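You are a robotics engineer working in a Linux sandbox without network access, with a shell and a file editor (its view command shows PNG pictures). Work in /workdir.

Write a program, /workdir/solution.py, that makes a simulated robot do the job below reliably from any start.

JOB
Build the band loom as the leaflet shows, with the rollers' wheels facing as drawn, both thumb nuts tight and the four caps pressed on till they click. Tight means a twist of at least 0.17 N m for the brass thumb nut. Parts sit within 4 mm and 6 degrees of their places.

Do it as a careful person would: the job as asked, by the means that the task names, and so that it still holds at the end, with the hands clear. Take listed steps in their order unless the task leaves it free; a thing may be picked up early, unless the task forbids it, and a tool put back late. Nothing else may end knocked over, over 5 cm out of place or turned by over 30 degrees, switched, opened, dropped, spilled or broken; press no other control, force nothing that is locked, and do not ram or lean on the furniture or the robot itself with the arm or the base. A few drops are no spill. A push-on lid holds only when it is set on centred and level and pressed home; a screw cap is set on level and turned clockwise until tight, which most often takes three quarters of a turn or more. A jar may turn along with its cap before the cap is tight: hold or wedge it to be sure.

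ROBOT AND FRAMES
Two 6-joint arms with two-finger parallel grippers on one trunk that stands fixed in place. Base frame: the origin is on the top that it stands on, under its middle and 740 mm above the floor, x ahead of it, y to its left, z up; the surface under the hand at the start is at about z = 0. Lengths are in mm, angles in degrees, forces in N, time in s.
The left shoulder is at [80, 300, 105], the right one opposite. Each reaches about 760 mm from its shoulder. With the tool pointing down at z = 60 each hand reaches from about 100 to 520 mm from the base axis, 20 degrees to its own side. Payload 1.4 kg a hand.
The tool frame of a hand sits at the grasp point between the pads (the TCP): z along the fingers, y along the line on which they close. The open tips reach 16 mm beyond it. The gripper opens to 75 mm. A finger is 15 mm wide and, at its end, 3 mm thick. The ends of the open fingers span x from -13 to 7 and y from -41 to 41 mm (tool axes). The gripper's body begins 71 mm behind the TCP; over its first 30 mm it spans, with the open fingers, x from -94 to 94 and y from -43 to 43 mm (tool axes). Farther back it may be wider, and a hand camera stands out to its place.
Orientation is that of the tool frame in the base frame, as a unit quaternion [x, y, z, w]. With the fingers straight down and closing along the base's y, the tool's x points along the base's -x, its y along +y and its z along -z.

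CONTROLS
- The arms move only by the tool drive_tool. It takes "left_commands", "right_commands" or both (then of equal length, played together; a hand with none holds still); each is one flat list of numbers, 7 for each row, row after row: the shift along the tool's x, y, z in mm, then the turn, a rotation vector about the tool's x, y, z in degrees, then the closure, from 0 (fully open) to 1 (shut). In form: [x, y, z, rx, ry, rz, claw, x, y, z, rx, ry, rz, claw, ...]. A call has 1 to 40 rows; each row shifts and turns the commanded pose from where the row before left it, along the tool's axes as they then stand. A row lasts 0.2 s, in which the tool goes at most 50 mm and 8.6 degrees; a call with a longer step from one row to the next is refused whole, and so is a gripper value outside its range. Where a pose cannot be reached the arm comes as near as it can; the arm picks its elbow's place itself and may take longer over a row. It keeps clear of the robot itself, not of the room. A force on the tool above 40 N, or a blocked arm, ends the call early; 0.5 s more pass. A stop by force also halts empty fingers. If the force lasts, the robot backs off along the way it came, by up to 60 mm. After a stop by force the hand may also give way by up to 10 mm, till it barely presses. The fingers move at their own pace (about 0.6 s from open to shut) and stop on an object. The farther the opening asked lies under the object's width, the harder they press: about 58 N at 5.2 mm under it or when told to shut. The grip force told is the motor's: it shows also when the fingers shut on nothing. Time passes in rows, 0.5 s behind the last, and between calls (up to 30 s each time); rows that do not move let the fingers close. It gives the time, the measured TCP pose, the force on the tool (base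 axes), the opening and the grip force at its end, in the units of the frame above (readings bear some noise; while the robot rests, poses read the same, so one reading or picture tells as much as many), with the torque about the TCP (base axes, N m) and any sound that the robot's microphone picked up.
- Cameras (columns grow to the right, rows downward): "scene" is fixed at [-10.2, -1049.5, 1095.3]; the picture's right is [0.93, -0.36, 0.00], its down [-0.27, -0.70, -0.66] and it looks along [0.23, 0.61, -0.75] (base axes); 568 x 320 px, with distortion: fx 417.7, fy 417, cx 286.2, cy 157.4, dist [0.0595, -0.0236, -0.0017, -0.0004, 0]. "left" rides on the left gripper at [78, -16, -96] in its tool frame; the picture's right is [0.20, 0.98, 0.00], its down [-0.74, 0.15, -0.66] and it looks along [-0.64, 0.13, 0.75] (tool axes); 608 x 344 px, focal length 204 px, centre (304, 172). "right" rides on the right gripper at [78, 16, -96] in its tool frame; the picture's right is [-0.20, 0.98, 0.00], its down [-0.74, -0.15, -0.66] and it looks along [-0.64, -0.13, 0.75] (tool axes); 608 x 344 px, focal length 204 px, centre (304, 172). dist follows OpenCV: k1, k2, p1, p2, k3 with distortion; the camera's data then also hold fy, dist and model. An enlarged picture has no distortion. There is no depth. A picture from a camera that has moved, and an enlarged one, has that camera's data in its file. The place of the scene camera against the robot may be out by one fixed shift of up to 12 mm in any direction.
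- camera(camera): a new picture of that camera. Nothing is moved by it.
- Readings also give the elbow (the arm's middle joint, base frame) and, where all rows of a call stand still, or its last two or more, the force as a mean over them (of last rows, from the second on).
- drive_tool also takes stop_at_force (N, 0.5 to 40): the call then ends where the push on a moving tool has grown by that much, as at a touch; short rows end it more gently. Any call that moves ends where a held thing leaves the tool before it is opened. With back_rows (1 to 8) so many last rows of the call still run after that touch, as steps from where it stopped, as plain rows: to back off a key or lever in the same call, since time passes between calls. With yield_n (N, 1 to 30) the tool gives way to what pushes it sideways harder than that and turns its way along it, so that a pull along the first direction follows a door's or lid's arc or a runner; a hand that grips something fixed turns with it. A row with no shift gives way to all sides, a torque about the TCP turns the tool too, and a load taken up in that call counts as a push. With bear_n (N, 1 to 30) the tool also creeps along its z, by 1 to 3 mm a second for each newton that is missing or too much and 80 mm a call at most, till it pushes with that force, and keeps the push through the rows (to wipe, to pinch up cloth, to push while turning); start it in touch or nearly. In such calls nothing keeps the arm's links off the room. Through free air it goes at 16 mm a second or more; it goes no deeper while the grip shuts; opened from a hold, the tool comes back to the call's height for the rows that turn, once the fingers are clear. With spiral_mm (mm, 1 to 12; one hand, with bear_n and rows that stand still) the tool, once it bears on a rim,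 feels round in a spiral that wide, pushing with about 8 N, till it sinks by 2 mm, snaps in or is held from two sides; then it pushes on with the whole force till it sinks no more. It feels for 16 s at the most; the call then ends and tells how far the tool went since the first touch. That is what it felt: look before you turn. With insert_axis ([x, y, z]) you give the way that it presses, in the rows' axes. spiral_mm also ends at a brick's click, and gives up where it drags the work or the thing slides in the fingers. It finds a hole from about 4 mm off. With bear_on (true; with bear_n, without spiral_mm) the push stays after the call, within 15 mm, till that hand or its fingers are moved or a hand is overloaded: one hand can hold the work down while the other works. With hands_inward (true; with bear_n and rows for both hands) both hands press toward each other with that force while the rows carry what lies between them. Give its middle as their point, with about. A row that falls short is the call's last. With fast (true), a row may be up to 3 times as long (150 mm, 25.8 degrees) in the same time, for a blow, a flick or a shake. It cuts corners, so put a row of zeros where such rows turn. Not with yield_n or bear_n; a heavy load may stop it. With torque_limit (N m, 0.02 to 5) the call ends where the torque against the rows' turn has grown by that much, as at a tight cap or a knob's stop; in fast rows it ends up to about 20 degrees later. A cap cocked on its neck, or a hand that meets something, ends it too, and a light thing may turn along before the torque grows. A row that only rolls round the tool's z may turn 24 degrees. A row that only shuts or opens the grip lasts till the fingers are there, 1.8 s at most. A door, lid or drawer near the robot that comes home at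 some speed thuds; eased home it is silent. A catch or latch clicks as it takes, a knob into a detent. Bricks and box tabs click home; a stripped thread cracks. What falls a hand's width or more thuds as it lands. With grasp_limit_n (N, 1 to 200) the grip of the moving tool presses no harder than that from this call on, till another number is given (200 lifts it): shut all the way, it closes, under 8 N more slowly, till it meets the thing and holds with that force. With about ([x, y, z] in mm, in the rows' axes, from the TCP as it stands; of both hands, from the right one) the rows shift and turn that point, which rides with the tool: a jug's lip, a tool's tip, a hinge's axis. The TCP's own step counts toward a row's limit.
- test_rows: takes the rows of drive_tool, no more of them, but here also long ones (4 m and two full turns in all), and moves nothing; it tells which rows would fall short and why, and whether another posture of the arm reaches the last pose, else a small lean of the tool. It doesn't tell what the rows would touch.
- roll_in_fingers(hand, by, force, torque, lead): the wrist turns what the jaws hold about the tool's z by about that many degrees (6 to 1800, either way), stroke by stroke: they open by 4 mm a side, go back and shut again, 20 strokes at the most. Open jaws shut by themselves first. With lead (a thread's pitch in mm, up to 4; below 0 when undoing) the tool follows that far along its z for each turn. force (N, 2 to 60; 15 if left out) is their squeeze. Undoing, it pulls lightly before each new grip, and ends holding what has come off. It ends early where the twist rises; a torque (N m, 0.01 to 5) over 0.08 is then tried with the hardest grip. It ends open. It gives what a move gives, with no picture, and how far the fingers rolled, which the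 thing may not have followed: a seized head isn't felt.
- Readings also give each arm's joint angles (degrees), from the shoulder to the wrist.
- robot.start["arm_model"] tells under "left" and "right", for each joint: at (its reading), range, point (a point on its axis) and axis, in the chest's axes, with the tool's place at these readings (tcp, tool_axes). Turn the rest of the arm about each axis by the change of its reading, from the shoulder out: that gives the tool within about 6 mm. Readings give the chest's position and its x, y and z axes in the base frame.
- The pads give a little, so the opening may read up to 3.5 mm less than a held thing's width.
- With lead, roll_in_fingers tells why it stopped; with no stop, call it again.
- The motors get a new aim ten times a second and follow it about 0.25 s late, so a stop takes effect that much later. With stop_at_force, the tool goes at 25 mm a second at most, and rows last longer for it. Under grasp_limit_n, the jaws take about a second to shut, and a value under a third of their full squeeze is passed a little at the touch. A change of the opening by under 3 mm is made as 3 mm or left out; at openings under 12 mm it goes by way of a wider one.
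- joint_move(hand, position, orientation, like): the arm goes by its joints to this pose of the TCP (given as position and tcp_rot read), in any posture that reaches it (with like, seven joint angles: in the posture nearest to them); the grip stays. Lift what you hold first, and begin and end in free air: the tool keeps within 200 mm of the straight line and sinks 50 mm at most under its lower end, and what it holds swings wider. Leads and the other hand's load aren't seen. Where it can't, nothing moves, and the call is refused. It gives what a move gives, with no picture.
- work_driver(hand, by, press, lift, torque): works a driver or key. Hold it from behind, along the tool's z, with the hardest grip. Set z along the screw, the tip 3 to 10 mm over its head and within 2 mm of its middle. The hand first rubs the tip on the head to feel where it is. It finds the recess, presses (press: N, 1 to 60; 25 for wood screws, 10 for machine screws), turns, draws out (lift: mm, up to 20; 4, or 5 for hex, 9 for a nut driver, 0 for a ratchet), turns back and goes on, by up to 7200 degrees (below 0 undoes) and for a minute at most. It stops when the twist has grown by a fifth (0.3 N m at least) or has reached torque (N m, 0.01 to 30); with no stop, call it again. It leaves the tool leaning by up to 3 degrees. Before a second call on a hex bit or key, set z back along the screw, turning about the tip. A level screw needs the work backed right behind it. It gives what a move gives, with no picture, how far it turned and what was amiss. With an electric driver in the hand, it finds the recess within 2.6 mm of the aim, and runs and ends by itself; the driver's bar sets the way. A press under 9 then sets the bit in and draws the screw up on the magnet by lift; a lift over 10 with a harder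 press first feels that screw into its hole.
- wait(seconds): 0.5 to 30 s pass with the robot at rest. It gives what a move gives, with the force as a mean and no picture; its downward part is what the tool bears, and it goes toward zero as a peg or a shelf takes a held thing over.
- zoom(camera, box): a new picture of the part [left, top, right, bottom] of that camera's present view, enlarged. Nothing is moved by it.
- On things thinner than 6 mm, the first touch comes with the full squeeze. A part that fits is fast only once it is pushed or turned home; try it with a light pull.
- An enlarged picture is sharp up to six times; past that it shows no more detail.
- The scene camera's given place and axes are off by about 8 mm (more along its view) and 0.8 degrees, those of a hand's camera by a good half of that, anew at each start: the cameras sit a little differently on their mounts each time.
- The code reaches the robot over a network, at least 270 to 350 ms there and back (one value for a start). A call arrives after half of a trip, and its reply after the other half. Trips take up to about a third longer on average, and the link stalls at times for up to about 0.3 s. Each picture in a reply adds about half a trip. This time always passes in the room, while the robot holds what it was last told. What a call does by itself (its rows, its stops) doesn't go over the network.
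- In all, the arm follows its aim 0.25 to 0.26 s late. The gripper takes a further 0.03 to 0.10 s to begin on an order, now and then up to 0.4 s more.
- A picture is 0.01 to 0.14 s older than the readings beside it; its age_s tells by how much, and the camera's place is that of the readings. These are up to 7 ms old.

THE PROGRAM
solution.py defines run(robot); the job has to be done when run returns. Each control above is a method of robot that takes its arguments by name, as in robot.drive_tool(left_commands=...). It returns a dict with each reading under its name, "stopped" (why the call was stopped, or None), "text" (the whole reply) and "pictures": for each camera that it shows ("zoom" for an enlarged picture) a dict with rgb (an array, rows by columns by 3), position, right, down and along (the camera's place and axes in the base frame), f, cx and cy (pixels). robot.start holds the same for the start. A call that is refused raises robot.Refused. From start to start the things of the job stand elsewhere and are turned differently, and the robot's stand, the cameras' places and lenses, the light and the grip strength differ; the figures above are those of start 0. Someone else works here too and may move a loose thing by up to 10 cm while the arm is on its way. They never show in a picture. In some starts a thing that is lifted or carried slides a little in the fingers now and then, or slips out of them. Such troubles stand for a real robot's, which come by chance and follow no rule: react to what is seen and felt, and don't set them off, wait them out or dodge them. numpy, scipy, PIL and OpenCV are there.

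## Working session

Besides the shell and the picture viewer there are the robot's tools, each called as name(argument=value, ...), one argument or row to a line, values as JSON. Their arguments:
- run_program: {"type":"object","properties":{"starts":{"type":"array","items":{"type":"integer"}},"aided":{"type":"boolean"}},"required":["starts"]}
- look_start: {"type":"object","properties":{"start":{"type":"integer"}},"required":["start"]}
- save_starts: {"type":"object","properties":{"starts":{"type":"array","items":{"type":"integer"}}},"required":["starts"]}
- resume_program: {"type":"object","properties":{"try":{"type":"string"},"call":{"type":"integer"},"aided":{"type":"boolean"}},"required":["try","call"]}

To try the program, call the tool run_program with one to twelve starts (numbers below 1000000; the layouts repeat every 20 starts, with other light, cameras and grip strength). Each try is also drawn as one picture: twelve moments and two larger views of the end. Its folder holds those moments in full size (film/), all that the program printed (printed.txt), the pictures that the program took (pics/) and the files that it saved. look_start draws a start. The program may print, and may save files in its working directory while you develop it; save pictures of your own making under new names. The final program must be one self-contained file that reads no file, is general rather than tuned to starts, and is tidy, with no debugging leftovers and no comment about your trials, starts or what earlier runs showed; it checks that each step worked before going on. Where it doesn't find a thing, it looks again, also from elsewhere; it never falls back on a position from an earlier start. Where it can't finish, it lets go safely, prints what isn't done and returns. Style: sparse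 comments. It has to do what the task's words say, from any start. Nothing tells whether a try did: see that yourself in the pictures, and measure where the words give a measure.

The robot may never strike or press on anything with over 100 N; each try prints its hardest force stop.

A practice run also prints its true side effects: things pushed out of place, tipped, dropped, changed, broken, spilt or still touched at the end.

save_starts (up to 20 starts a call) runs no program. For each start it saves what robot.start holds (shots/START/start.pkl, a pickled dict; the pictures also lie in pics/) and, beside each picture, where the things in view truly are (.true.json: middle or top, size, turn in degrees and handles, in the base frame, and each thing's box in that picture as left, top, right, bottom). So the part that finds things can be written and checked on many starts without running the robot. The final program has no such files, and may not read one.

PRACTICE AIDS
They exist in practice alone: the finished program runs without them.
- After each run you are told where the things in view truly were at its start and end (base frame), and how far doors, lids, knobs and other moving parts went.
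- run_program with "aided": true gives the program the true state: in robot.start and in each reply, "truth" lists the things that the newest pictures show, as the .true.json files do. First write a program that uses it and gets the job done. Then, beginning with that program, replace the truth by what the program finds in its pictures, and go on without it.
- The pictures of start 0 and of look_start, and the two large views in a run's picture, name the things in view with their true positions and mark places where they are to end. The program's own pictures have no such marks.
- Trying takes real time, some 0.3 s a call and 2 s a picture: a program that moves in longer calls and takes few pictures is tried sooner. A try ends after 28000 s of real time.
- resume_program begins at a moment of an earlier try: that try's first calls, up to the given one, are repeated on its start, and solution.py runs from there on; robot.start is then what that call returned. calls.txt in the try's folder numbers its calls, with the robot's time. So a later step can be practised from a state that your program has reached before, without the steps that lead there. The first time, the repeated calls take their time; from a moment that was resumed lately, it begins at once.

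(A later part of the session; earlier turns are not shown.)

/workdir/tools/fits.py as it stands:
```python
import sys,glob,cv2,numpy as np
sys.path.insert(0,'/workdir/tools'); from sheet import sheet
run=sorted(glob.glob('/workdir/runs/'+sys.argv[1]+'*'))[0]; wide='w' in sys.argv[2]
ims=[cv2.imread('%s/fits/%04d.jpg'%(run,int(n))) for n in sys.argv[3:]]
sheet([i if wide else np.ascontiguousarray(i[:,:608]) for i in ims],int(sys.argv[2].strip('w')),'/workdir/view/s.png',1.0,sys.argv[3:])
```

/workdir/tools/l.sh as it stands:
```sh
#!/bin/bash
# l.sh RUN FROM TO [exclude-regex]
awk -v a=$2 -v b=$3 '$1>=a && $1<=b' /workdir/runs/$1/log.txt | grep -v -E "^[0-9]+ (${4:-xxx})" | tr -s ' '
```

run_program(
  starts=[24,43,36,31,26,35,21,22,27,32,38,39],
)

```text
start 24: the program ran to its end; ended at 1889 s after 1331 calls; force stops 0; side effects: none; picture: runs/035_start24/film.png
truly, at the start (base frame, mm): notched loom post middle [258.0, 220.0, 54.0], turned -92.0 degrees; notched loom post middle [323.0, 217.0, 54.0], turned -92.0 degrees; notched loom post middle [255.0, 138.0, 54.0], turned -92.0 degrees; notched loom post middle [319.0, 135.0, 54.0], turned -92.0 degrees; green cloth roller middle [326.0, -388.0, 30.0], turned -90.0 degrees; red warp roller middle [326.0, -460.0, 30.0], turned -90.0 degrees; white warp comb middle [429.0, 124.0, 47.0], turned -92.0 degrees; orange card pack middle [423.0, 208.0, 37.0], turned -92.0 degrees; brown clamp bar middle [462.0, -389.0, 14.0], turned -90.0 degrees; black post cap middle [441.0, -221.0, 10.0], turned -40.0 degrees; black post cap middle [515.0, -277.0, 10.0], turned -78.0 degrees; brass thumb nut middle [228.0, -368.0, 9.0], turned 14.0 degrees; brass thumb nut middle [364.0, -538.0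, 7.0], turned -86.0 degrees; green round bead middle [332.0, 325.0, 17.0], turned -90.0 degrees; wooden top ring middle [442.0, 380.0, 22.0], turned -90.0 degrees; grey parts board middle [382.0, 380.0, 9.0], turned -90.0 degrees
truly, at the end (base frame, mm): notched loom post middle [378.0, -277.0, 55.0], turned -90.0 degrees; notched loom post middle [286.0, -277.0, 55.0], turned -90.0 degrees; red warp roller middle [327.0, -277.0, 67.0], turned -90.0 degrees; white warp comb middle [332.0, -216.0, 48.0], turned -90.0 degrees; orange card pack middle [331.0, -149.0, 38.0], turned 91.0 degrees; brown clamp bar middle [331.0, -76.0, 73.0], turned -90.0 degrees; black post cap middle [378.0, -277.0, 102.0], turned -90.0 degrees; black post cap middle [286.0, -277.0, 102.0], turned -90.0 degrees; black post cap middle [377.0, -7.0, 102.0], turned 90.0 degrees; brass dome nut middle [274.0, 435.0, 17.0], turned 90.0 degrees; brass dome nut middle [274.0, 380.0, 17.0], turned 90.0 degrees; brass candle cup middle [332.0, 415.0, 25.0], turned -90.0 degrees; blue parts board middle [382.0, -424.0, 16.0], turned -90.0 degrees; brass dome nut middle [274.0, 325.0, 17.0], turned 90.0 degrees; candle stand base middle [357.0, 580.0, 62.0], turned -90.0 degrees; green round bead middle [332.0, 325.0, 17.0], turned -90.0 degrees
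truly, parts that move: teal kit box left side turns from 90 (shut) to 0 (open) degrees: 0 at the start, 0 to 0 on the way, 0 at the end; teal kit box left back ear turns from 90 (shut) to 0 (open) degrees: 0 at the start, 0 to 0 on the way, 0 at the end; teal kit box left lid wing turns from 90 (shut) to 0 (open) degrees: 0 at the start, 0 to 0 on the way, 0 at the end
153 the nut lies otherwise than planned
The loom is built.

start 43: the program ran to its end; ended at 1688 s after 1095 calls; force stops 0; side effects: none; picture: runs/035_start43/film.png
truly, at the start (base frame, mm): notched loom post middle [240.0, 164.0, 54.0], turned -91.0 degrees; notched loom post middle [305.0, 163.0, 54.0], turned -91.0 degrees; notched loom post middle [238.0, 82.0, 54.0], turned -91.0 degrees; notched loom post middle [303.0, 81.0, 54.0], turned -91.0 degrees; green cloth roller middle [326.0, -438.0, 30.0], turned -90.0 degrees; red warp roller middle [326.0, -510.0, 30.0], turned -90.0 degrees; white warp comb middle [413.0, 71.0, 47.0], turned -91.0 degrees; orange card pack middle [405.0, 155.0, 37.0], turned -91.0 degrees; brown clamp bar middle [198.0, -355.0, 6.0], turned -45.0 degrees; black post cap middle [439.0, -13.0, 10.0], turned 0.0 degrees; black post cap middle [430.0, -336.0, 10.0], turned 45.0 degrees; black post cap middle [489.0, -175.0, 10.0], turned 23.0 degrees; black post cap middle [466.0, -275.0, 10.0], turned -61.0 degrees; brass thumb nut middle [345.0, -386.0, 9.0], turned -11.0 degrees; brass thumb nut middle [378.0, -612.0, 7.0], turned -71.0 degrees; wooden top ring middle [442.0, 330.0, 22.0], turned -90.0 degrees
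truly, at the end (base frame, mm): notched loom post middle [378.0, -54.0, 55.0], turned -90.0 degrees; notched loom post middle [286.0, -55.0, 55.0], turned -90.0 degrees; notched loom post middle [378.0, -325.0, 55.0], turned -90.0 degrees; notched loom post middle [286.0, -324.0, 55.0], turned -90.0 degrees; green cloth roller middle [328.0, -55.0, 67.0], turned -90.0 degrees; red warp roller middle [328.0, -325.0, 67.0], turned -90.0 degrees; white warp comb middle [332.0, -263.0, 48.0], turned -90.0 degrees; orange card pack middle [332.0, -200.0, 46.0], turned -90.0 degrees; brown clamp bar middle [331.0, -124.0, 73.0], turned -90.0 degrees; black post cap middle [378.0, -54.0, 102.0], turned 90.0 degrees; black post cap middle [286.0, -324.0, 102.0], turned 90.0 degrees; black post cap middle [286.0, -55.0, 102.0], turned 90.0 degrees; black post cap middle [378.0, -325.0, 102.0], turned -90.0 degrees; brass thumb nut middle [366.0, -124.0, 85.0], turned -19.0 degrees; brass thumb nut middle [298.0, -124.0, 85.0], turned -165.0 degrees; brass candle cup middle [332.0, 365.0, 25.0], turned -90.0 degrees
199 the nut lies otherwise than planned
221 the fingers can't get round the nut
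The loom is built.

start 36: the program ran to its end; ended at 1816 s after 1205 calls; force stops 0; side effects: none; picture: runs/035_start36/film.png
truly, at the start (base frame, mm): notched loom post middle [198.0, 219.0, 54.0], turned -92.0 degrees; notched loom post middle [263.0, 216.0, 54.0], turned -92.0 degrees; notched loom post middle [195.0, 137.0, 54.0], turned -92.0 degrees; notched loom post middle [260.0, 134.0, 54.0], turned -92.0 degrees; green cloth roller middle [276.0, -388.0, 30.0], turned -90.0 degrees; red warp roller middle [276.0, -460.0, 30.0], turned -90.0 degrees; white warp comb middle [369.0, 123.0, 47.0], turned -92.0 degrees; orange card pack middle [363.0, 207.0, 37.0], turned -92.0 degrees; brown clamp bar middle [415.0, -451.0, 14.0], turned 105.0 degrees; black post cap middle [457.0, -38.0, 10.0], turned 58.0 degrees; black post cap middle [455.0, -239.0, 10.0], turned -21.0 degrees; black post cap middle [381.0, -109.0, 10.0], turned 15.0 degrees; black post cap middle [162.0, -233.0, 10.0], turned -124.0 degrees; brass thumb nut middle [192.0, -572.0, 7.0], turned -27.0 degrees; brass thumb nut middle [425.0, -569.0, 7.0], turned 9.0 degrees; wooden top ring middle [392.0, 380.0, 22.0], turned -90.0 degrees
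truly, at the end (base frame, mm): notched loom post middle [328.0, -6.0, 55.0], turned -90.0 degrees; notched loom post middle [236.0, -6.0, 55.0], turned -90.0 degrees; notched loom post middle [328.0, -276.0, 55.0], turned -90.0 degrees; notched loom post middle [236.0, -276.0, 55.0], turned -90.0 degrees; green cloth roller middle [278.0, -6.0, 67.0], turned -90.0 degrees; red warp roller middle [276.0, -275.0, 67.0], turned -90.0 degrees; white warp comb middle [282.0, -215.0, 48.0], turned -90.0 degrees; orange card pack middle [282.0, -149.0, 38.0], turned 91.0 degrees; brown clamp bar middle [282.0, -75.0, 73.0], turned 90.0 degrees; black post cap middle [328.0, -6.0, 102.0], turned 90.0 degrees; black post cap middle [236.0, -276.0, 102.0], turned 89.0 degrees; black post cap middle [236.0, -6.0, 102.0], turned 90.0 degrees; black post cap middle [328.0, -276.0, 102.0], turned -90.0 degrees; brass thumb nut middle [248.0, -75.0, 85.0], turned 110.0 degrees; brass thumb nut middle [316.0, -75.0, 85.0], turned 88.0 degrees; brass candle cup middle [282.0, 415.0, 25.0], turned -90.0 degrees
truly, parts that move: teal kit box left lid wing turns from 90 (shut) to 0 (open) degrees: 0 at the start, 0 to 0 on the way, 0 at the end; teal kit box left side turns from 90 (shut) to 0 (open) degrees: 0 at the start, 0 to 0 on the way, 0 at the end
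905 stopped in row 21 (right hand): the arm was blocked (arm near the robot's body); the commanded pose is now the measured one
1125 out of reach
The loom is built.

start 31: the program ran to its end; ended at 1923 s after 1594 calls; force stops 0; side effects: none; picture: runs/035_start31/film.png
truly, at the start (base frame, mm): notched loom post middle [260.0, 259.0, 54.0], turned -93.0 degrees; notched loom post middle [325.0, 256.0, 54.0], turned -93.0 degrees; notched loom post middle [255.0, 177.0, 54.0], turned -93.0 degrees; notched loom post middle [320.0, 174.0, 54.0], turned -93.0 degrees; green cloth roller middle [326.0, -338.0, 30.0], turned -90.0 degrees; red warp roller middle [326.0, -410.0, 30.0], turned -90.0 degrees; white warp comb middle [430.0, 161.0, 47.0], turned -93.0 degrees; orange card pack middle [424.0, 245.0, 37.0], turned -93.0 degrees; brown clamp bar middle [467.0, -221.0, 6.0], turned 116.0 degrees; black post cap middle [451.0, -118.0, 10.0], turned 132.0 degrees; black post cap middle [144.0, -173.0, 10.0], turned -119.0 degrees; black post cap middle [472.0, -51.0, 10.0], turned -2.0 degrees; black post cap middle [470.0, -498.0, 10.0], turned -71.0 degrees; brass thumb nut middle [451.0, -377.0, 15.0], turned -129.0 degrees; brass thumb nut middle [201.0, -348.0, 7.0], turned 35.0 degrees; blue parts board middle [382.0, -375.0, 16.0], turned -90.0 degrees
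truly, at the end (base frame, mm): notched loom post middle [378.0, 46.0, 55.0], turned -90.0 degrees; notched loom post middle [286.0, 46.0, 55.0], turned -90.0 degrees; notched loom post middle [378.0, -224.0, 55.0], turned -90.0 degrees; notched loom post middle [286.0, -224.0, 55.0], turned -90.0 degrees; green cloth roller middle [327.0, 46.0, 67.0], turned -90.0 degrees; red warp roller middle [328.0, -225.0, 67.0], turned -90.0 degrees; white warp comb middle [332.0, -163.0, 48.0], turned -90.0 degrees; orange card pack middle [332.0, -97.0, 38.0], turned -90.0 degrees; brown clamp bar middle [332.0, -23.0, 73.0], turned 90.0 degrees; black post cap middle [286.0, 46.0, 102.0], turned 90.0 degrees; black post cap middle [378.0, -224.0, 102.0], turned 89.0 degrees; black post cap middle [378.0, 46.0, 102.0], turned 90.0 degrees; black post cap middle [286.0, -224.0, 102.0], turned 90.0 degrees; brass thumb nut middle [298.0, -23.0, 85.0], turned -31.0 degrees; brass thumb nut middle [366.0, -23.0, 85.0], turned 162.0 degrees; brass dome nut middle [274.0, 485.0, 17.0], turned 90.0 degrees
truly, parts that move: teal kit box left side turns from 90 (shut) to 0 (open) degrees: 0 at the start, 0 to 0 on the way, 0 at the end
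1265 the cap is not where it was
The loom is built.

start 26: the program ran to its end; ended at 2060 s after 1434 calls; force stops 0; side effects: none; picture: runs/035_start26/film.png
truly, at the start (base frame, mm): notched loom post middle [247.0, 245.0, 54.0], turned -94.0 degrees; notched loom post middle [312.0, 241.0, 54.0], turned -94.0 degrees; notched loom post middle [242.0, 163.0, 54.0], turned -94.0 degrees; notched loom post middle [307.0, 159.0, 54.0], turned -94.0 degrees; green cloth roller middle [245.0, -327.0, 30.0], turned -89.0 degrees; red warp roller middle [245.0, -399.0, 30.0], turned -89.0 degrees; white warp comb middle [416.0, 145.0, 47.0], turned -94.0 degrees; orange card pack middle [412.0, 229.0, 37.0], turned -94.0 degrees; brown clamp bar middle [467.0, -76.0, 6.0], turned -165.0 degrees; black post cap middle [428.0, 39.0, 10.0], turned -4.0 degrees; black post cap middle [128.0, -100.0, 10.0], turned 36.0 degrees; black post cap middle [444.0, -217.0, 10.0], turned 11.0 degrees; black post cap middle [503.0, -224.0, 10.0], turned 129.0 degrees; brass thumb nut middle [349.0, -532.0, 7.0], turned 84.0 degrees; brass thumb nut middle [425.0, -483.0, 7.0], turned 88.0 degrees; green round bead middle [332.0, 375.0, 17.0], turned -90.0 degrees
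truly, at the end (base frame, mm): notched loom post middle [287.0, 46.0, 55.0], turned -90.0 degrees; notched loom post middle [378.0, -224.0, 55.0], turned -90.0 degrees; notched loom post middle [286.0, -223.0, 55.0], turned -90.0 degrees; red warp roller middle [327.0, -224.0, 67.0], turned -90.0 degrees; white warp comb middle [333.0, -163.0, 48.0], turned -90.0 degrees; orange card pack middle [333.0, -97.0, 38.0], turned -91.0 degrees; brown clamp bar middle [333.0, -23.0, 73.0], turned 90.0 degrees; black post cap middle [378.0, -224.0, 102.0], turned -90.0 degrees; black post cap middle [286.0, -223.0, 102.0], turned -90.0 degrees; brass thumb nut middle [299.0, -23.0, 85.0], turned -54.0 degrees; brass thumb nut middle [367.0, -23.0, 85.0], turned 141.0 degrees; brass dome nut middle [274.0, 485.0, 17.0], turned 90.0 degrees; brass dome nut middle [274.0, 430.0, 17.0], turned 90.0 degrees; brass candle cup middle [332.0, 465.0, 25.0], turned -90.0 degrees; brass dome nut middle [274.0, 375.0, 17.0], turned 90.0 degrees; green round bead middle [332.0, 375.0, 17.0], turned -90.0 degrees
truly, parts that move: teal kit box left back ear turns from 90 (shut) to 0 (open) degrees: 0 at the start, 0 to 0 on the way, 0 at the end
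1290 the comb does not go in
The loom is built.

start 35: the program ran to its end; ended at 1841 s after 1356 calls; force stops 0; side effects: none; picture: runs/035_start35/film.png
truly, at the start (base frame, mm): notched loom post middle [171.0, 205.0, 54.0], turned -90.0 degrees; notched loom post middle [236.0, 205.0, 54.0], turned -90.0 degrees; notched loom post middle [171.0, 123.0, 54.0], turned -90.0 degrees; notched loom post middle [236.0, 123.0, 54.0], turned -90.0 degrees; green cloth roller middle [195.0, -421.0, 30.0], turned -83.0 degrees; red warp roller middle [204.0, -492.0, 30.0], turned -83.0 degrees; white warp comb middle [346.0, 116.0, 47.0], turned -90.0 degrees; orange card pack middle [336.0, 200.0, 37.0], turned -90.0 degrees; brown clamp bar middle [408.0, -175.0, 6.0], turned 2.0 degrees; black post cap middle [133.0, -189.0, 10.0], turned -97.0 degrees; black post cap middle [394.0, -34.0, 10.0], turned -137.0 degrees; black post cap middle [342.0, -96.0, 10.0], turned 106.0 degrees; black post cap middle [87.0, -70.0, 10.0], turned -161.0 degrees; brass thumb nut middle [341.0, -391.0, 15.0], turned -138.0 degrees; brass thumb nut middle [348.0, -228.0, 7.0], turned 121.0 degrees; wooden top ring middle [342.0, 380.0, 22.0], turned -90.0 degrees
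truly, at the end (base frame, mm): notched loom post middle [186.0, 0.0, 55.0], turned -90.0 degrees; notched loom post middle [278.0, 1.0, 55.0], turned -90.0 degrees; notched loom post middle [279.0, -269.0, 55.0], turned -90.0 degrees; notched loom post middle [187.0, -269.0, 55.0], turned -90.0 degrees; green cloth roller middle [227.0, 0.0, 67.0], turned -89.0 degrees; red warp roller middle [228.0, -270.0, 67.0], turned -90.0 degrees; white warp comb middle [233.0, -209.0, 48.0], turned 90.0 degrees; orange card pack middle [233.0, -143.0, 38.0], turned 90.0 degrees; brown clamp bar middle [233.0, -68.0, 73.0], turned 90.0 degrees; black post cap middle [187.0, -269.0, 102.0], turned 90.0 degrees; black post cap middle [278.0, 1.0, 102.0], turned -90.0 degrees; black post cap middle [279.0, -269.0, 102.0], turned 90.0 degrees; black post cap middle [186.0, 0.0, 102.0], turned -90.0 degrees; brass thumb nut middle [198.0, -68.0, 85.0], turned 9.0 degrees; brass thumb nut middle [266.0, -68.0, 85.0], turned -100.0 degrees; brass candle cup middle [232.0, 415.0, 25.0], turned -90.0 degrees
1062 stopped in row 18 (right hand): the arm was blocked (arm near the robot's body); the commanded pose is now the measured one
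1168 out of reach
1292 out of reach
The loom is built.

start 21: the program ran to its end; ended at 1722 s after 1175 calls; force stops 0; side effects: none; picture: runs/035_start21/film.png
truly, at the start (base frame, mm): notched loom post middle [258.0, 213.0, 54.0], turned -98.0 degrees; notched loom post middle [323.0, 204.0, 54.0], turned -98.0 degrees; notched loom post middle [247.0, 132.0, 54.0], turned -98.0 degrees; notched loom post middle [312.0, 123.0, 54.0], turned -98.0 degrees; green cloth roller middle [326.0, -388.0, 30.0], turned -90.0 degrees; red warp roller middle [326.0, -460.0, 30.0], turned -90.0 degrees; white warp comb middle [420.0, 101.0, 47.0], turned -98.0 degrees; orange card pack middle [421.0, 186.0, 37.0], turned -98.0 degrees; brown clamp bar middle [222.0, -564.0, 6.0], turned -53.0 degrees; black post cap middle [462.0, -101.0, 10.0], turned 37.0 degrees; black post cap middle [184.0, -111.0, 10.0], turned 61.0 degrees; black post cap middle [164.0, -163.0, 10.0], turned -162.0 degrees; black post cap middle [501.0, -155.0, 10.0], turned -128.0 degrees; brass thumb nut middle [490.0, -292.0, 7.0], turned 27.0 degrees; brass thumb nut middle [454.0, -545.0, 7.0], turned -32.0 degrees; green round bead middle [332.0, 325.0, 17.0], turned -90.0 degrees
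truly, at the end (base frame, mm): notched loom post middle [377.0, -7.0, 55.0], turned -90.0 degrees; notched loom post middle [284.0, -7.0, 55.0], turned -90.0 degrees; notched loom post middle [378.0, -277.0, 55.0], turned -90.0 degrees; notched loom post middle [286.0, -277.0, 55.0], turned -90.0 degrees; green cloth roller middle [326.0, -7.0, 67.0], turned -90.0 degrees; red warp roller middle [327.0, -277.0, 67.0], turned -90.0 degrees; white warp comb middle [331.0, -216.0, 48.0], turned -90.0 degrees; orange card pack middle [331.0, -151.0, 38.0], turned -90.0 degrees; brown clamp bar middle [331.0, -76.0, 73.0], turned -90.0 degrees; black post cap middle [377.0, -7.0, 102.0], turned 89.0 degrees; black post cap middle [284.0, -7.0, 102.0], turned 90.0 degrees; black post cap middle [286.0, -277.0, 102.0], turned 90.0 degrees; black post cap middle [378.0, -277.0, 102.0], turned -89.0 degrees; brass thumb nut middle [365.0, -76.0, 85.0], turned -146.0 degrees; brass thumb nut middle [297.0, -76.0, 85.0], turned -134.0 degrees; brass dome nut middle [274.0, 435.0, 17.0], turned 90.0 degrees
truly, parts that move: teal kit box left side turns from 90 (shut) to 0 (open) degrees: 0 at the start, 0 to 0 on the way, 0 at the end
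The loom is built.

start 22: the program ran to its end; ended at 2198 s after 1447 calls; force stops 0; side effects: none; picture: runs/035_start22/film.png
truly, at the start (base frame, mm): notched loom post middle [269.0, 171.0, 54.0], turned -94.0 degrees; notched loom post middle [334.0, 166.0, 54.0], turned -94.0 degrees; notched loom post middle [263.0, 89.0, 54.0], turned -94.0 degrees; notched loom post middle [328.0, 84.0, 54.0], turned -94.0 degrees; green cloth roller middle [326.0, -438.0, 30.0], turned -90.0 degrees; red warp roller middle [326.0, -510.0, 30.0], turned -90.0 degrees; white warp comb middle [437.0, 69.0, 47.0], turned -94.0 degrees; orange card pack middle [433.0, 153.0, 37.0], turned -94.0 degrees; brown clamp bar middle [600.0, -568.0, 6.0], turned 112.0 degrees; black post cap middle [469.0, -248.0, 10.0], turned 132.0 degrees; black post cap middle [492.0, -338.0, 10.0], turned 32.0 degrees; black post cap middle [451.0, -158.0, 10.0], turned -84.0 degrees; black post cap middle [497.0, -77.0, 10.0], turned 4.0 degrees; brass thumb nut middle [241.0, -610.0, 7.0], turned 29.0 degrees; brass thumb nut middle [199.0, -522.0, 7.0], turned 27.0 degrees; wooden top ring middle [442.0, 330.0, 22.0], turned -90.0 degrees
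truly, at the end (base frame, mm): notched loom post middle [378.0, -56.0, 55.0], turned -90.0 degrees; notched loom post middle [286.0, -56.0, 55.0], turned -90.0 degrees; notched loom post middle [378.0, -326.0, 55.0], turned -90.0 degrees; notched loom post middle [286.0, -326.0, 55.0], turned -90.0 degrees; green cloth roller middle [327.0, -56.0, 67.0], turned -90.0 degrees; red warp roller middle [326.0, -326.0, 67.0], turned -90.0 degrees; white warp comb middle [332.0, -265.0, 48.0], turned -90.0 degrees; orange card pack middle [333.0, -202.0, 43.0], turned -90.0 degrees; brown clamp bar middle [333.0, -126.0, 73.0], turned 90.0 degrees; black post cap middle [378.0, -326.0, 102.0], turned 90.0 degrees; black post cap middle [286.0, -326.0, 102.0], turned 89.0 degrees; black post cap middle [286.0, -56.0, 102.0], turned -91.0 degrees; black post cap middle [378.0, -56.0, 102.0], turned -90.0 degrees; brass thumb nut middle [298.0, -125.0, 85.0], turned -113.0 degrees; brass thumb nut middle [366.0, -125.0, 85.0], turned -130.0 degrees; brass dome nut middle [274.0, 385.0, 17.0], turned 90.0 degrees
truly, parts that move: teal kit box left side turns from 90 (shut) to 0 (open) degrees: 0 at the start, 0 to 0 on the way, 0 at the end
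1081 the cap does not go in
The loom is built.

start 27: the program ran to its end; ended at 1773 s after 1553 calls; force stops 0; side effects: none; picture: runs/035_start27/film.png
truly, at the start (base frame, mm): notched loom post middle [189.0, 196.0, 54.0], turned -90.0 degrees; notched loom post middle [254.0, 195.0, 54.0], turned -90.0 degrees; notched loom post middle [189.0, 114.0, 54.0], turned -90.0 degrees; notched loom post middle [254.0, 113.0, 54.0], turned -90.0 degrees; green cloth roller middle [276.0, -388.0, 30.0], turned -90.0 degrees; red warp roller middle [276.0, -460.0, 30.0], turned -90.0 degrees; white warp comb middle [364.0, 106.0, 47.0], turned -90.0 degrees; orange card pack middle [354.0, 190.0, 37.0], turned -90.0 degrees; brown clamp bar middle [411.0, -439.0, 14.0], turned 127.0 degrees; black post cap middle [409.0, -142.0, 10.0], turned 144.0 degrees; black post cap middle [174.0, -91.0, 10.0], turned 75.0 degrees; black post cap middle [435.0, -303.0, 10.0], turned 65.0 degrees; black post cap middle [417.0, -245.0, 10.0], turned -95.0 degrees; brass thumb nut middle [412.0, -543.0, 7.0], turned 161.0 degrees; wooden top ring middle [392.0, 380.0, 22.0], turned -90.0 degrees; green round bead middle [282.0, 325.0, 17.0], turned -90.0 degrees
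truly, at the end (base frame, mm): notched loom post middle [236.0, -8.0, 55.0], turned -90.0 degrees; notched loom post middle [328.0, -9.0, 55.0], turned -90.0 degrees; notched loom post middle [235.0, -278.0, 55.0], turned -90.0 degrees; notched loom post middle [328.0, -279.0, 55.0], turned -90.0 degrees; green cloth roller middle [277.0, -9.0, 67.0], turned -90.0 degrees; red warp roller middle [276.0, -279.0, 67.0], turned -90.0 degrees; white warp comb middle [282.0, -218.0, 48.0], turned -90.0 degrees; orange card pack middle [282.0, -151.0, 38.0], turned 90.0 degrees; brown clamp bar middle [281.0, -78.0, 73.0], turned 89.0 degrees; black post cap middle [236.0, -8.0, 102.0], turned -90.0 degrees; black post cap middle [328.0, -9.0, 102.0], turned 90.0 degrees; black post cap middle [235.0, -278.0, 102.0], turned 90.0 degrees; black post cap middle [328.0, -279.0, 102.0], turned -90.0 degrees; brass thumb nut middle [248.0, -77.0, 85.0], turned -63.0 degrees; brass thumb nut middle [316.0, -78.0, 85.0], turned 90.0 degrees; brass dome nut middle [224.0, 435.0, 17.0], turned 90.0 degrees
truly, parts that move: teal kit box left lid wing turns from 90 (shut) to 0 (open) degrees: 0 at the start, 0 to 0 on the way, 0 at the end
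The loom is built.

start 32: the program ran to its end; ended at 1688 s after 1102 calls; force stops 0; side effects: none; picture: runs/035_start32/film.png
truly, at the start (base frame, mm): notched loom post middle [239.0, 271.0, 54.0], turned -91.0 degrees; notched loom post middle [304.0, 271.0, 54.0], turned -91.0 degrees; notched loom post middle [238.0, 189.0, 54.0], turned -91.0 degrees; notched loom post middle [303.0, 189.0, 54.0], turned -91.0 degrees; green cloth roller middle [314.0, -339.0, 30.0], turned -87.0 degrees; red warp roller middle [318.0, -410.0, 30.0], turned -87.0 degrees; white warp comb middle [413.0, 180.0, 47.0], turned -91.0 degrees; orange card pack middle [404.0, 265.0, 37.0], turned -91.0 degrees; brown clamp bar middle [605.0, -482.0, 6.0], turned 150.0 degrees; black post cap middle [199.0, -157.0, 10.0], turned -65.0 degrees; black post cap middle [185.0, -87.0, 10.0], turned 118.0 degrees; black post cap middle [216.0, -22.0, 10.0], turned -128.0 degrees; black post cap middle [484.0, -111.0, 10.0], turned -100.0 degrees; brass thumb nut middle [440.0, -48.0, 7.0], turned 172.0 degrees; brass thumb nut middle [457.0, -518.0, 7.0], turned -96.0 degrees; blue parts rack middle [343.0, 229.0, 10.0], turned -91.0 degrees
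truly, at the end (base frame, mm): notched loom post middle [380.0, 48.0, 55.0], turned -90.0 degrees; notched loom post middle [288.0, 48.0, 55.0], turned -90.0 degrees; notched loom post middle [378.0, -222.0, 55.0], turned -90.0 degrees; notched loom post middle [286.0, -222.0, 55.0], turned -90.0 degrees; green cloth roller middle [329.0, 48.0, 67.0], turned -90.0 degrees; red warp roller middle [328.0, -222.0, 67.0], turned -90.0 degrees; white warp comb middle [332.0, -161.0, 48.0], turned -90.0 degrees; orange card pack middle [333.0, -96.0, 38.0], turned -90.0 degrees; brown clamp bar middle [333.0, -21.0, 73.0], turned 90.0 degrees; black post cap middle [288.0, 48.0, 102.0], turned 90.0 degrees; black post cap middle [380.0, 48.0, 102.0], turned -91.0 degrees; black post cap middle [378.0, -222.0, 102.0], turned -90.0 degrees; brass thumb nut middle [367.0, -21.0, 85.0], turned 142.0 degrees; brass thumb nut middle [299.0, -21.0, 85.0], turned -16.0 degrees; brass dome nut middle [274.0, 485.0, 17.0], turned 90.0 degrees; brass dome nut middle [274.0, 430.0, 17.0], turned 90.0 degrees
truly, parts that move: teal kit box left side turns from 90 (shut) to 0 (open) degrees: 0 at the start, 0 to 0 on the way, 0 at the end; teal kit box left lid wing turns from 90 (shut) to 0 (open) degrees: 0 at the start, 0 to 0 on the way, 0 at the end
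The loom is built.

start 38: the program ran to its end; ended at 1978 s after 1718 calls; force stops 0; side effects: none; picture: runs/035_start38/film.png
truly, at the start (base frame, mm): notched loom post middle [256.0, 323.0, 54.0], turned -93.0 degrees; notched loom post middle [321.0, 320.0, 54.0], turned -93.0 degrees; notched loom post middle [252.0, 241.0, 54.0], turned -93.0 degrees; notched loom post middle [317.0, 238.0, 54.0], turned -93.0 degrees; green cloth roller middle [326.0, -288.0, 30.0], turned -90.0 degrees; red warp roller middle [326.0, -360.0, 30.0], turned -90.0 degrees; white warp comb middle [426.0, 226.0, 47.0], turned -93.0 degrees; orange card pack middle [420.0, 310.0, 37.0], turned -93.0 degrees; brown clamp bar middle [462.0, -289.0, 14.0], turned -90.0 degrees; black post cap middle [446.0, 3.0, 10.0], turned 12.0 degrees; black post cap middle [133.0, -98.0, 10.0], turned 117.0 degrees; black post cap middle [462.0, -46.0, 10.0], turned 36.0 degrees; black post cap middle [506.0, -111.0, 10.0], turned -161.0 degrees; brass thumb nut middle [202.0, -311.0, 7.0], turned -108.0 degrees; brass thumb nut middle [481.0, -191.0, 7.0], turned -145.0 degrees; blue parts board middle [382.0, -325.0, 16.0], turned -90.0 degrees
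truly, at the end (base frame, mm): notched loom post middle [378.0, 95.0, 55.0], turned -90.0 degrees; notched loom post middle [285.0, 96.0, 55.0], turned -90.0 degrees; notched loom post middle [378.0, -174.0, 55.0], turned -90.0 degrees; notched loom post middle [286.0, -175.0, 55.0], turned -90.0 degrees; green cloth roller middle [327.0, 95.0, 67.0], turned -90.0 degrees; red warp roller middle [325.0, -175.0, 67.0], turned -89.0 degrees; white warp comb middle [332.0, -113.0, 48.0], turned -90.0 degrees; orange card pack middle [332.0, -47.0, 38.0], turned -90.0 degrees; brown clamp bar middle [331.0, 27.0, 73.0], turned -89.0 degrees; black post cap middle [378.0, -174.0, 102.0], turned 90.0 degrees; black post cap middle [286.0, -175.0, 102.0], turned -91.0 degrees; brass thumb nut middle [298.0, 26.0, 85.0], turned -3.0 degrees; brass thumb nut middle [366.0, 27.0, 85.0], turned -178.0 degrees; brass candle cup middle [332.0, 515.0, 25.0], turned -90.0 degrees; teal kit box left side middle [251.0, -607.0, 2.0], turned to 0.0 degrees (shut 90.0, open 0.0); teal kit box left front ear middle [163.0, -607.0, 2.0], turned to -0.0 degrees (shut 90.0, open 0.0)
truly, parts that move: teal kit box left side turns from 90 (shut) to 0 (open) degrees: 0 at the start, 0 to 0 on the way, 0 at the end; teal kit box left front ear turns from 90 (shut) to 0 (open) degrees: -0 at the start, -0 to -0 on the way, -0 at the end
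The loom is built.

start 39: the program ran to its end; ended at 1808 s after 1227 calls; force stops 0; side effects: none; picture: runs/035_start39/film.png
truly, at the start (base frame, mm): notched loom post middle [248.0, 164.0, 54.0], turned -96.0 degrees; notched loom post middle [313.0, 157.0, 54.0], turned -96.0 degrees; notched loom post middle [239.0, 83.0, 54.0], turned -96.0 degrees; notched loom post middle [304.0, 76.0, 54.0], turned -96.0 degrees; green cloth roller middle [244.0, -498.0, 30.0], turned -74.0 degrees; red warp roller middle [264.0, -567.0, 30.0], turned -74.0 degrees; white warp comb middle [413.0, 57.0, 47.0], turned -96.0 degrees; orange card pack middle [412.0, 141.0, 37.0], turned -96.0 degrees; brown clamp bar middle [374.0, -461.0, 14.0], turned -74.0 degrees; black post cap middle [505.0, -62.0, 10.0], turned 107.0 degrees; black post cap middle [500.0, -314.0, 10.0], turned 140.0 degrees; black post cap middle [170.0, -346.0, 10.0], turned -41.0 degrees; black post cap middle [468.0, -175.0, 10.0], turned -3.0 degrees; brass thumb nut middle [448.0, -304.0, 7.0], turned -90.0 degrees; brass thumb nut middle [497.0, -380.0, 7.0], turned -78.0 degrees; wooden top ring middle [442.0, 330.0, 22.0], turned -90.0 degrees
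truly, at the end (base frame, mm): notched loom post middle [377.0, -57.0, 55.0], turned -90.0 degrees; notched loom post middle [285.0, -57.0, 55.0], turned -90.0 degrees; notched loom post middle [378.0, -326.0, 55.0], turned -90.0 degrees; green cloth roller middle [326.0, -57.0, 67.0], turned -90.0 degrees; red warp roller middle [326.0, -326.0, 67.0], turned -90.0 degrees; white warp comb middle [332.0, -265.0, 48.0], turned -90.0 degrees; orange card pack middle [331.0, -200.0, 38.0], turned -89.0 degrees; brown clamp bar middle [331.0, -126.0, 73.0], turned -90.0 degrees; black post cap middle [377.0, -57.0, 102.0], turned 90.0 degrees; black post cap middle [378.0, -326.0, 102.0], turned 90.0 degrees; black post cap middle [285.0, -57.0, 102.0], turned 90.0 degrees; brass thumb nut middle [365.0, -125.0, 85.0], turned -12.0 degrees; brass thumb nut middle [297.0, -126.0, 85.0], turned -52.0 degrees; brass dome nut middle [274.0, 385.0, 17.0], turned 90.0 degrees; blue parts board middle [307.0, -516.0, 16.0], turned -74.0 degrees; candle stand base middle [357.0, 530.0, 62.0], turned -90.0 degrees
The loom is built.
```

```bash
cd /workdir; for s in 43 22; do echo == $s; n=$(grep "DONE comb" runs/035_start$s/log.txt | cut -d' ' -f1); tools/l.sh 035_start$s $n 9999 "sight|steer" | cut -c1-170; done
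```

```text
== 43
1013 fitted comb 0.9 97 [73.96 -0.08 45.64 0.21 -0.13 0.09]
1013 DONE comb
1013 plan card pack [405. 166. 37.] ('left', array([150., -20.]), -0.6, 0, 12)
1019 part card pack 0.96 71 0.91 [-0.1 1.28 -0.46 -0.25 -0.15 -0.06]
1023 part card pack 0.94 69 0.92 [-0.47 0.87 -0.64 0.02 -0. 0.08]
1026 settled (np.float64(0.5551521336048515), np.float64(0.20059686928316858))
1027 shut 11.2 [ 0.35 -0.08 1.51 0.16 0.11 -0.02]
1030 load 1.0 49 [-0.59 0.12 0.19 -0.2 -0.92 -0.01]
1035 load 0.9 49 [-0.73 0.11 0.12 -0.09 0.75 -0.11]
1037 down -1.25
1042 part card pack 0.92 73 0.93 [-0.54 -0.43 -0.94 -0.05 -0.15 -0.29]
1042 plan card pack [148. -19. 28.] ('right', 'final', 4.4, 8, 12)
1048 part card pack 0.97 99 0.94 [-1.81 -1.07 -0.81 -0.34 -0.08 0. ]
1052 part card pack 0.92 99 0.94 [-0.06 0.79 0.03 -0.04 0.13 -0.07]
1058 settled (np.float64(1.118928173665485), np.float64(0.3310711456540339))
1059 shut 11.2 [ 0.26 0.02 -1.09 -0.07 -0.3 -0.08]
1062 load 0.9 58 [-0.86 -0.4 -0.8 -0.52 -0.6 -0.45]
1067 load 0.98 59 [-0.29 0.05 0.13 -0.21 0.61 -0.1 ]
1067 off [ 1.35 -0.76 52.55 -0.28 -0.4 0.4 ]
1070 load 0.88 58 [ 0.13 -0.05 -0.15 0.24 -0.1 0.11]
1070 off [ 1.54 -0.59 22.17 0.11 -0.31 0.28]
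1073 load 0.97 30 [ 3.32 0.06 27.28 0.01 -4.82 0.07]
1073 off [-0.7 0.36 -4.64 0.2 4.7 0.08]
1076 load 0.9 40 [-5.52 0.51 11.15 -0.21 -3.38 0.03]
1076 off [-6.08 0.03 12.1 -0.14 3.54 -0.79]
1079 load 0.84 62 [ 0.06 0.2 0.46 -0.13 -1.44 0.1 ]
1079 off [-1.19 -0.92 21.99 -0.28 1.53 -0.1 ]
1080 sink 21.99 11.7 0.85 [ 0.9 -0.5 2. ]
1081 sink 11.7 0.9 0.93 [ 0.3 -1. 1.5]
1082 sink 0.9 -7.44 1.61 [ 0.4 -0.1 1.1]
1084 load 0.88 33 [ 0.03 -0.07 -0. 0.23 0.05 -0.37]
1084 off [ 2.72 2.13 -7.09 -0.15 0.14 0.13]
1084 sunk -7.08 [0. 0. 0.] [ 2.24 -2.66 -0. ] [0. 0. 0.]
1089 fitted card pack 0.67 52 [ 7.9 0.47 37.13 0.41 -0.18 0.83]
1089 DONE card pack
== 22
1354 fitted comb 1.0 74 [74.3 -0.03 44.39 -0.5 -0.06 -0.27]
1354 DONE comb
1354 plan card pack [426. 153. 37.] ('left', array([150., 0.]), -1.0, 0, 12)
1360 part card pack 0.99 67 0.91 [-0.1 0.64 0.09 -0.19 -0.11 -0.23]
1364 part card pack 0.94 69 0.92 [-0.05 0.86 -0.35 0.11 0.26 -0.06]
1371 settled (np.float64(3.4390417720889555), np.float64(0.6051369373545468))
1372 shut 11.1 [ 0.91 -1.36 1.63 0.06 0.36 0.02]
1375 load 0.93 45 [-0.68 -0.16 -0.41 -0.05 -0.19 -0.16]
1380 load 0.89 46 [-0.94 0.19 0.99 -0.07 -0.5 0.05]
1382 down -3.47
1387 part card pack 0.98 57 0.94 [-3.07 -1.41 -1.25 -0.16 -0.12 0.16]
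1387 plan card pack [148. 2. 28.] ('right', 'final', 4.4, 8, 12)
1393 part card pack 0.93 84 0.96 [ 2.4 -1.69 0.02 -0.06 0.55 0.02]
1397 part card pack 0.89 57 0.93 [-0.27 0.17 0.09 -0.12 -0.08 -0.02]
1402 settled (np.float64(0.32142769112609343), np.float64(0.08328819456708107))
1403 shut 11.1 [-0.64 -0.11 -0.48 0. -0.13 -0.01]
1406 load 0.87 45 [-0.93 0.13 0.76 0.13 1.44 0.07]
1411 load 0.91 45 [-0.21 0.01 -0.02 0.02 0.57 -0.02]
1411 off [ 2.02 -4.7 44.59 -0.97 -0.94 0.08]
1414 load 0.93 45 [ 0.53 0.01 0.12 -0. -1.03 0.07]
1414 off [-0.39 -1.48 22.39 -0.27 0.73 0.01]
1417 load 0.89 45 [-0.2 0.03 -0.1 -0.07 0.52 0.07]
1417 off [-1.61 -0.66 22.84 -0.49 -0.2 -0.08]
1420 load 1.0 39 [ 0.3 0.1 -4.49 0.99 -8.76 -0.14]
1420 off [-2.37 -0.74 26.27 0.53 8.49 -0.17]
1423 load 0.9 51 [0.87 0. 0.57 0.17 0.44 0.13]
1423 off [-0.61 -1.65 24.67 0.82 -0.09 -0.18]
1424 sink 24.67 23.51 1.58 [1.7 1.1 8.4]
1426 load 0.93 46 [ 0.16 0.23 -1.55 0.15 3.94 0.01]
1426 off [ 1.86 -1.53 19.73 0.69 -3.9 -0.04]
1426 sunk 17.4 [0. 0. 0.] [-1.48 -1.9 0. ] [0. 0. 0.]
1429 load 0.94 64 [ 4.88 0.14 10.86 0.66 -10.08 0.28]
1429 off [-2.82 -2.35 7.25 -0.05 9.79 -0.56]
1432 load 0.94 70 [-0.96 0.01 5.17 -0.75 4.6 -0.03]
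1432 off [-0.76 -0.1 20.3 -0.35 -3.89 -0.39]
1433 sink 20.3 5.06 2.23 [1.8 2.4 1. ]
1434 sink 5.06 4.01 1.39 [2.9 2.9 9.2]
1436 load 0.82 62 [-0.01 -0.06 0.03 0.3 0.02 0.02]
1436 off [-2.63 -1.6 4.59 -0.05 -0.19 0.01]
1436 sunk 4.58 [0. 0. 0.] [-1.6 2.63 0. ] [0.59 0.76 0. ]
1441 fitted card pack 0.77 86 [ 9.11 1.21 32.85 0.82 0.17 -0.66]
1441 DONE card pack
```

```bash
cd /workdir && python3 tools/fits.py 035_start43 2 1067 1070 1073 1076 1079 1084 1089 && cp view/s.png view/s1.png && python3 tools/fits.py 035_start22 2 1417 1420 1426 1429 1432 1436 1441
```

```text
(no output)
```

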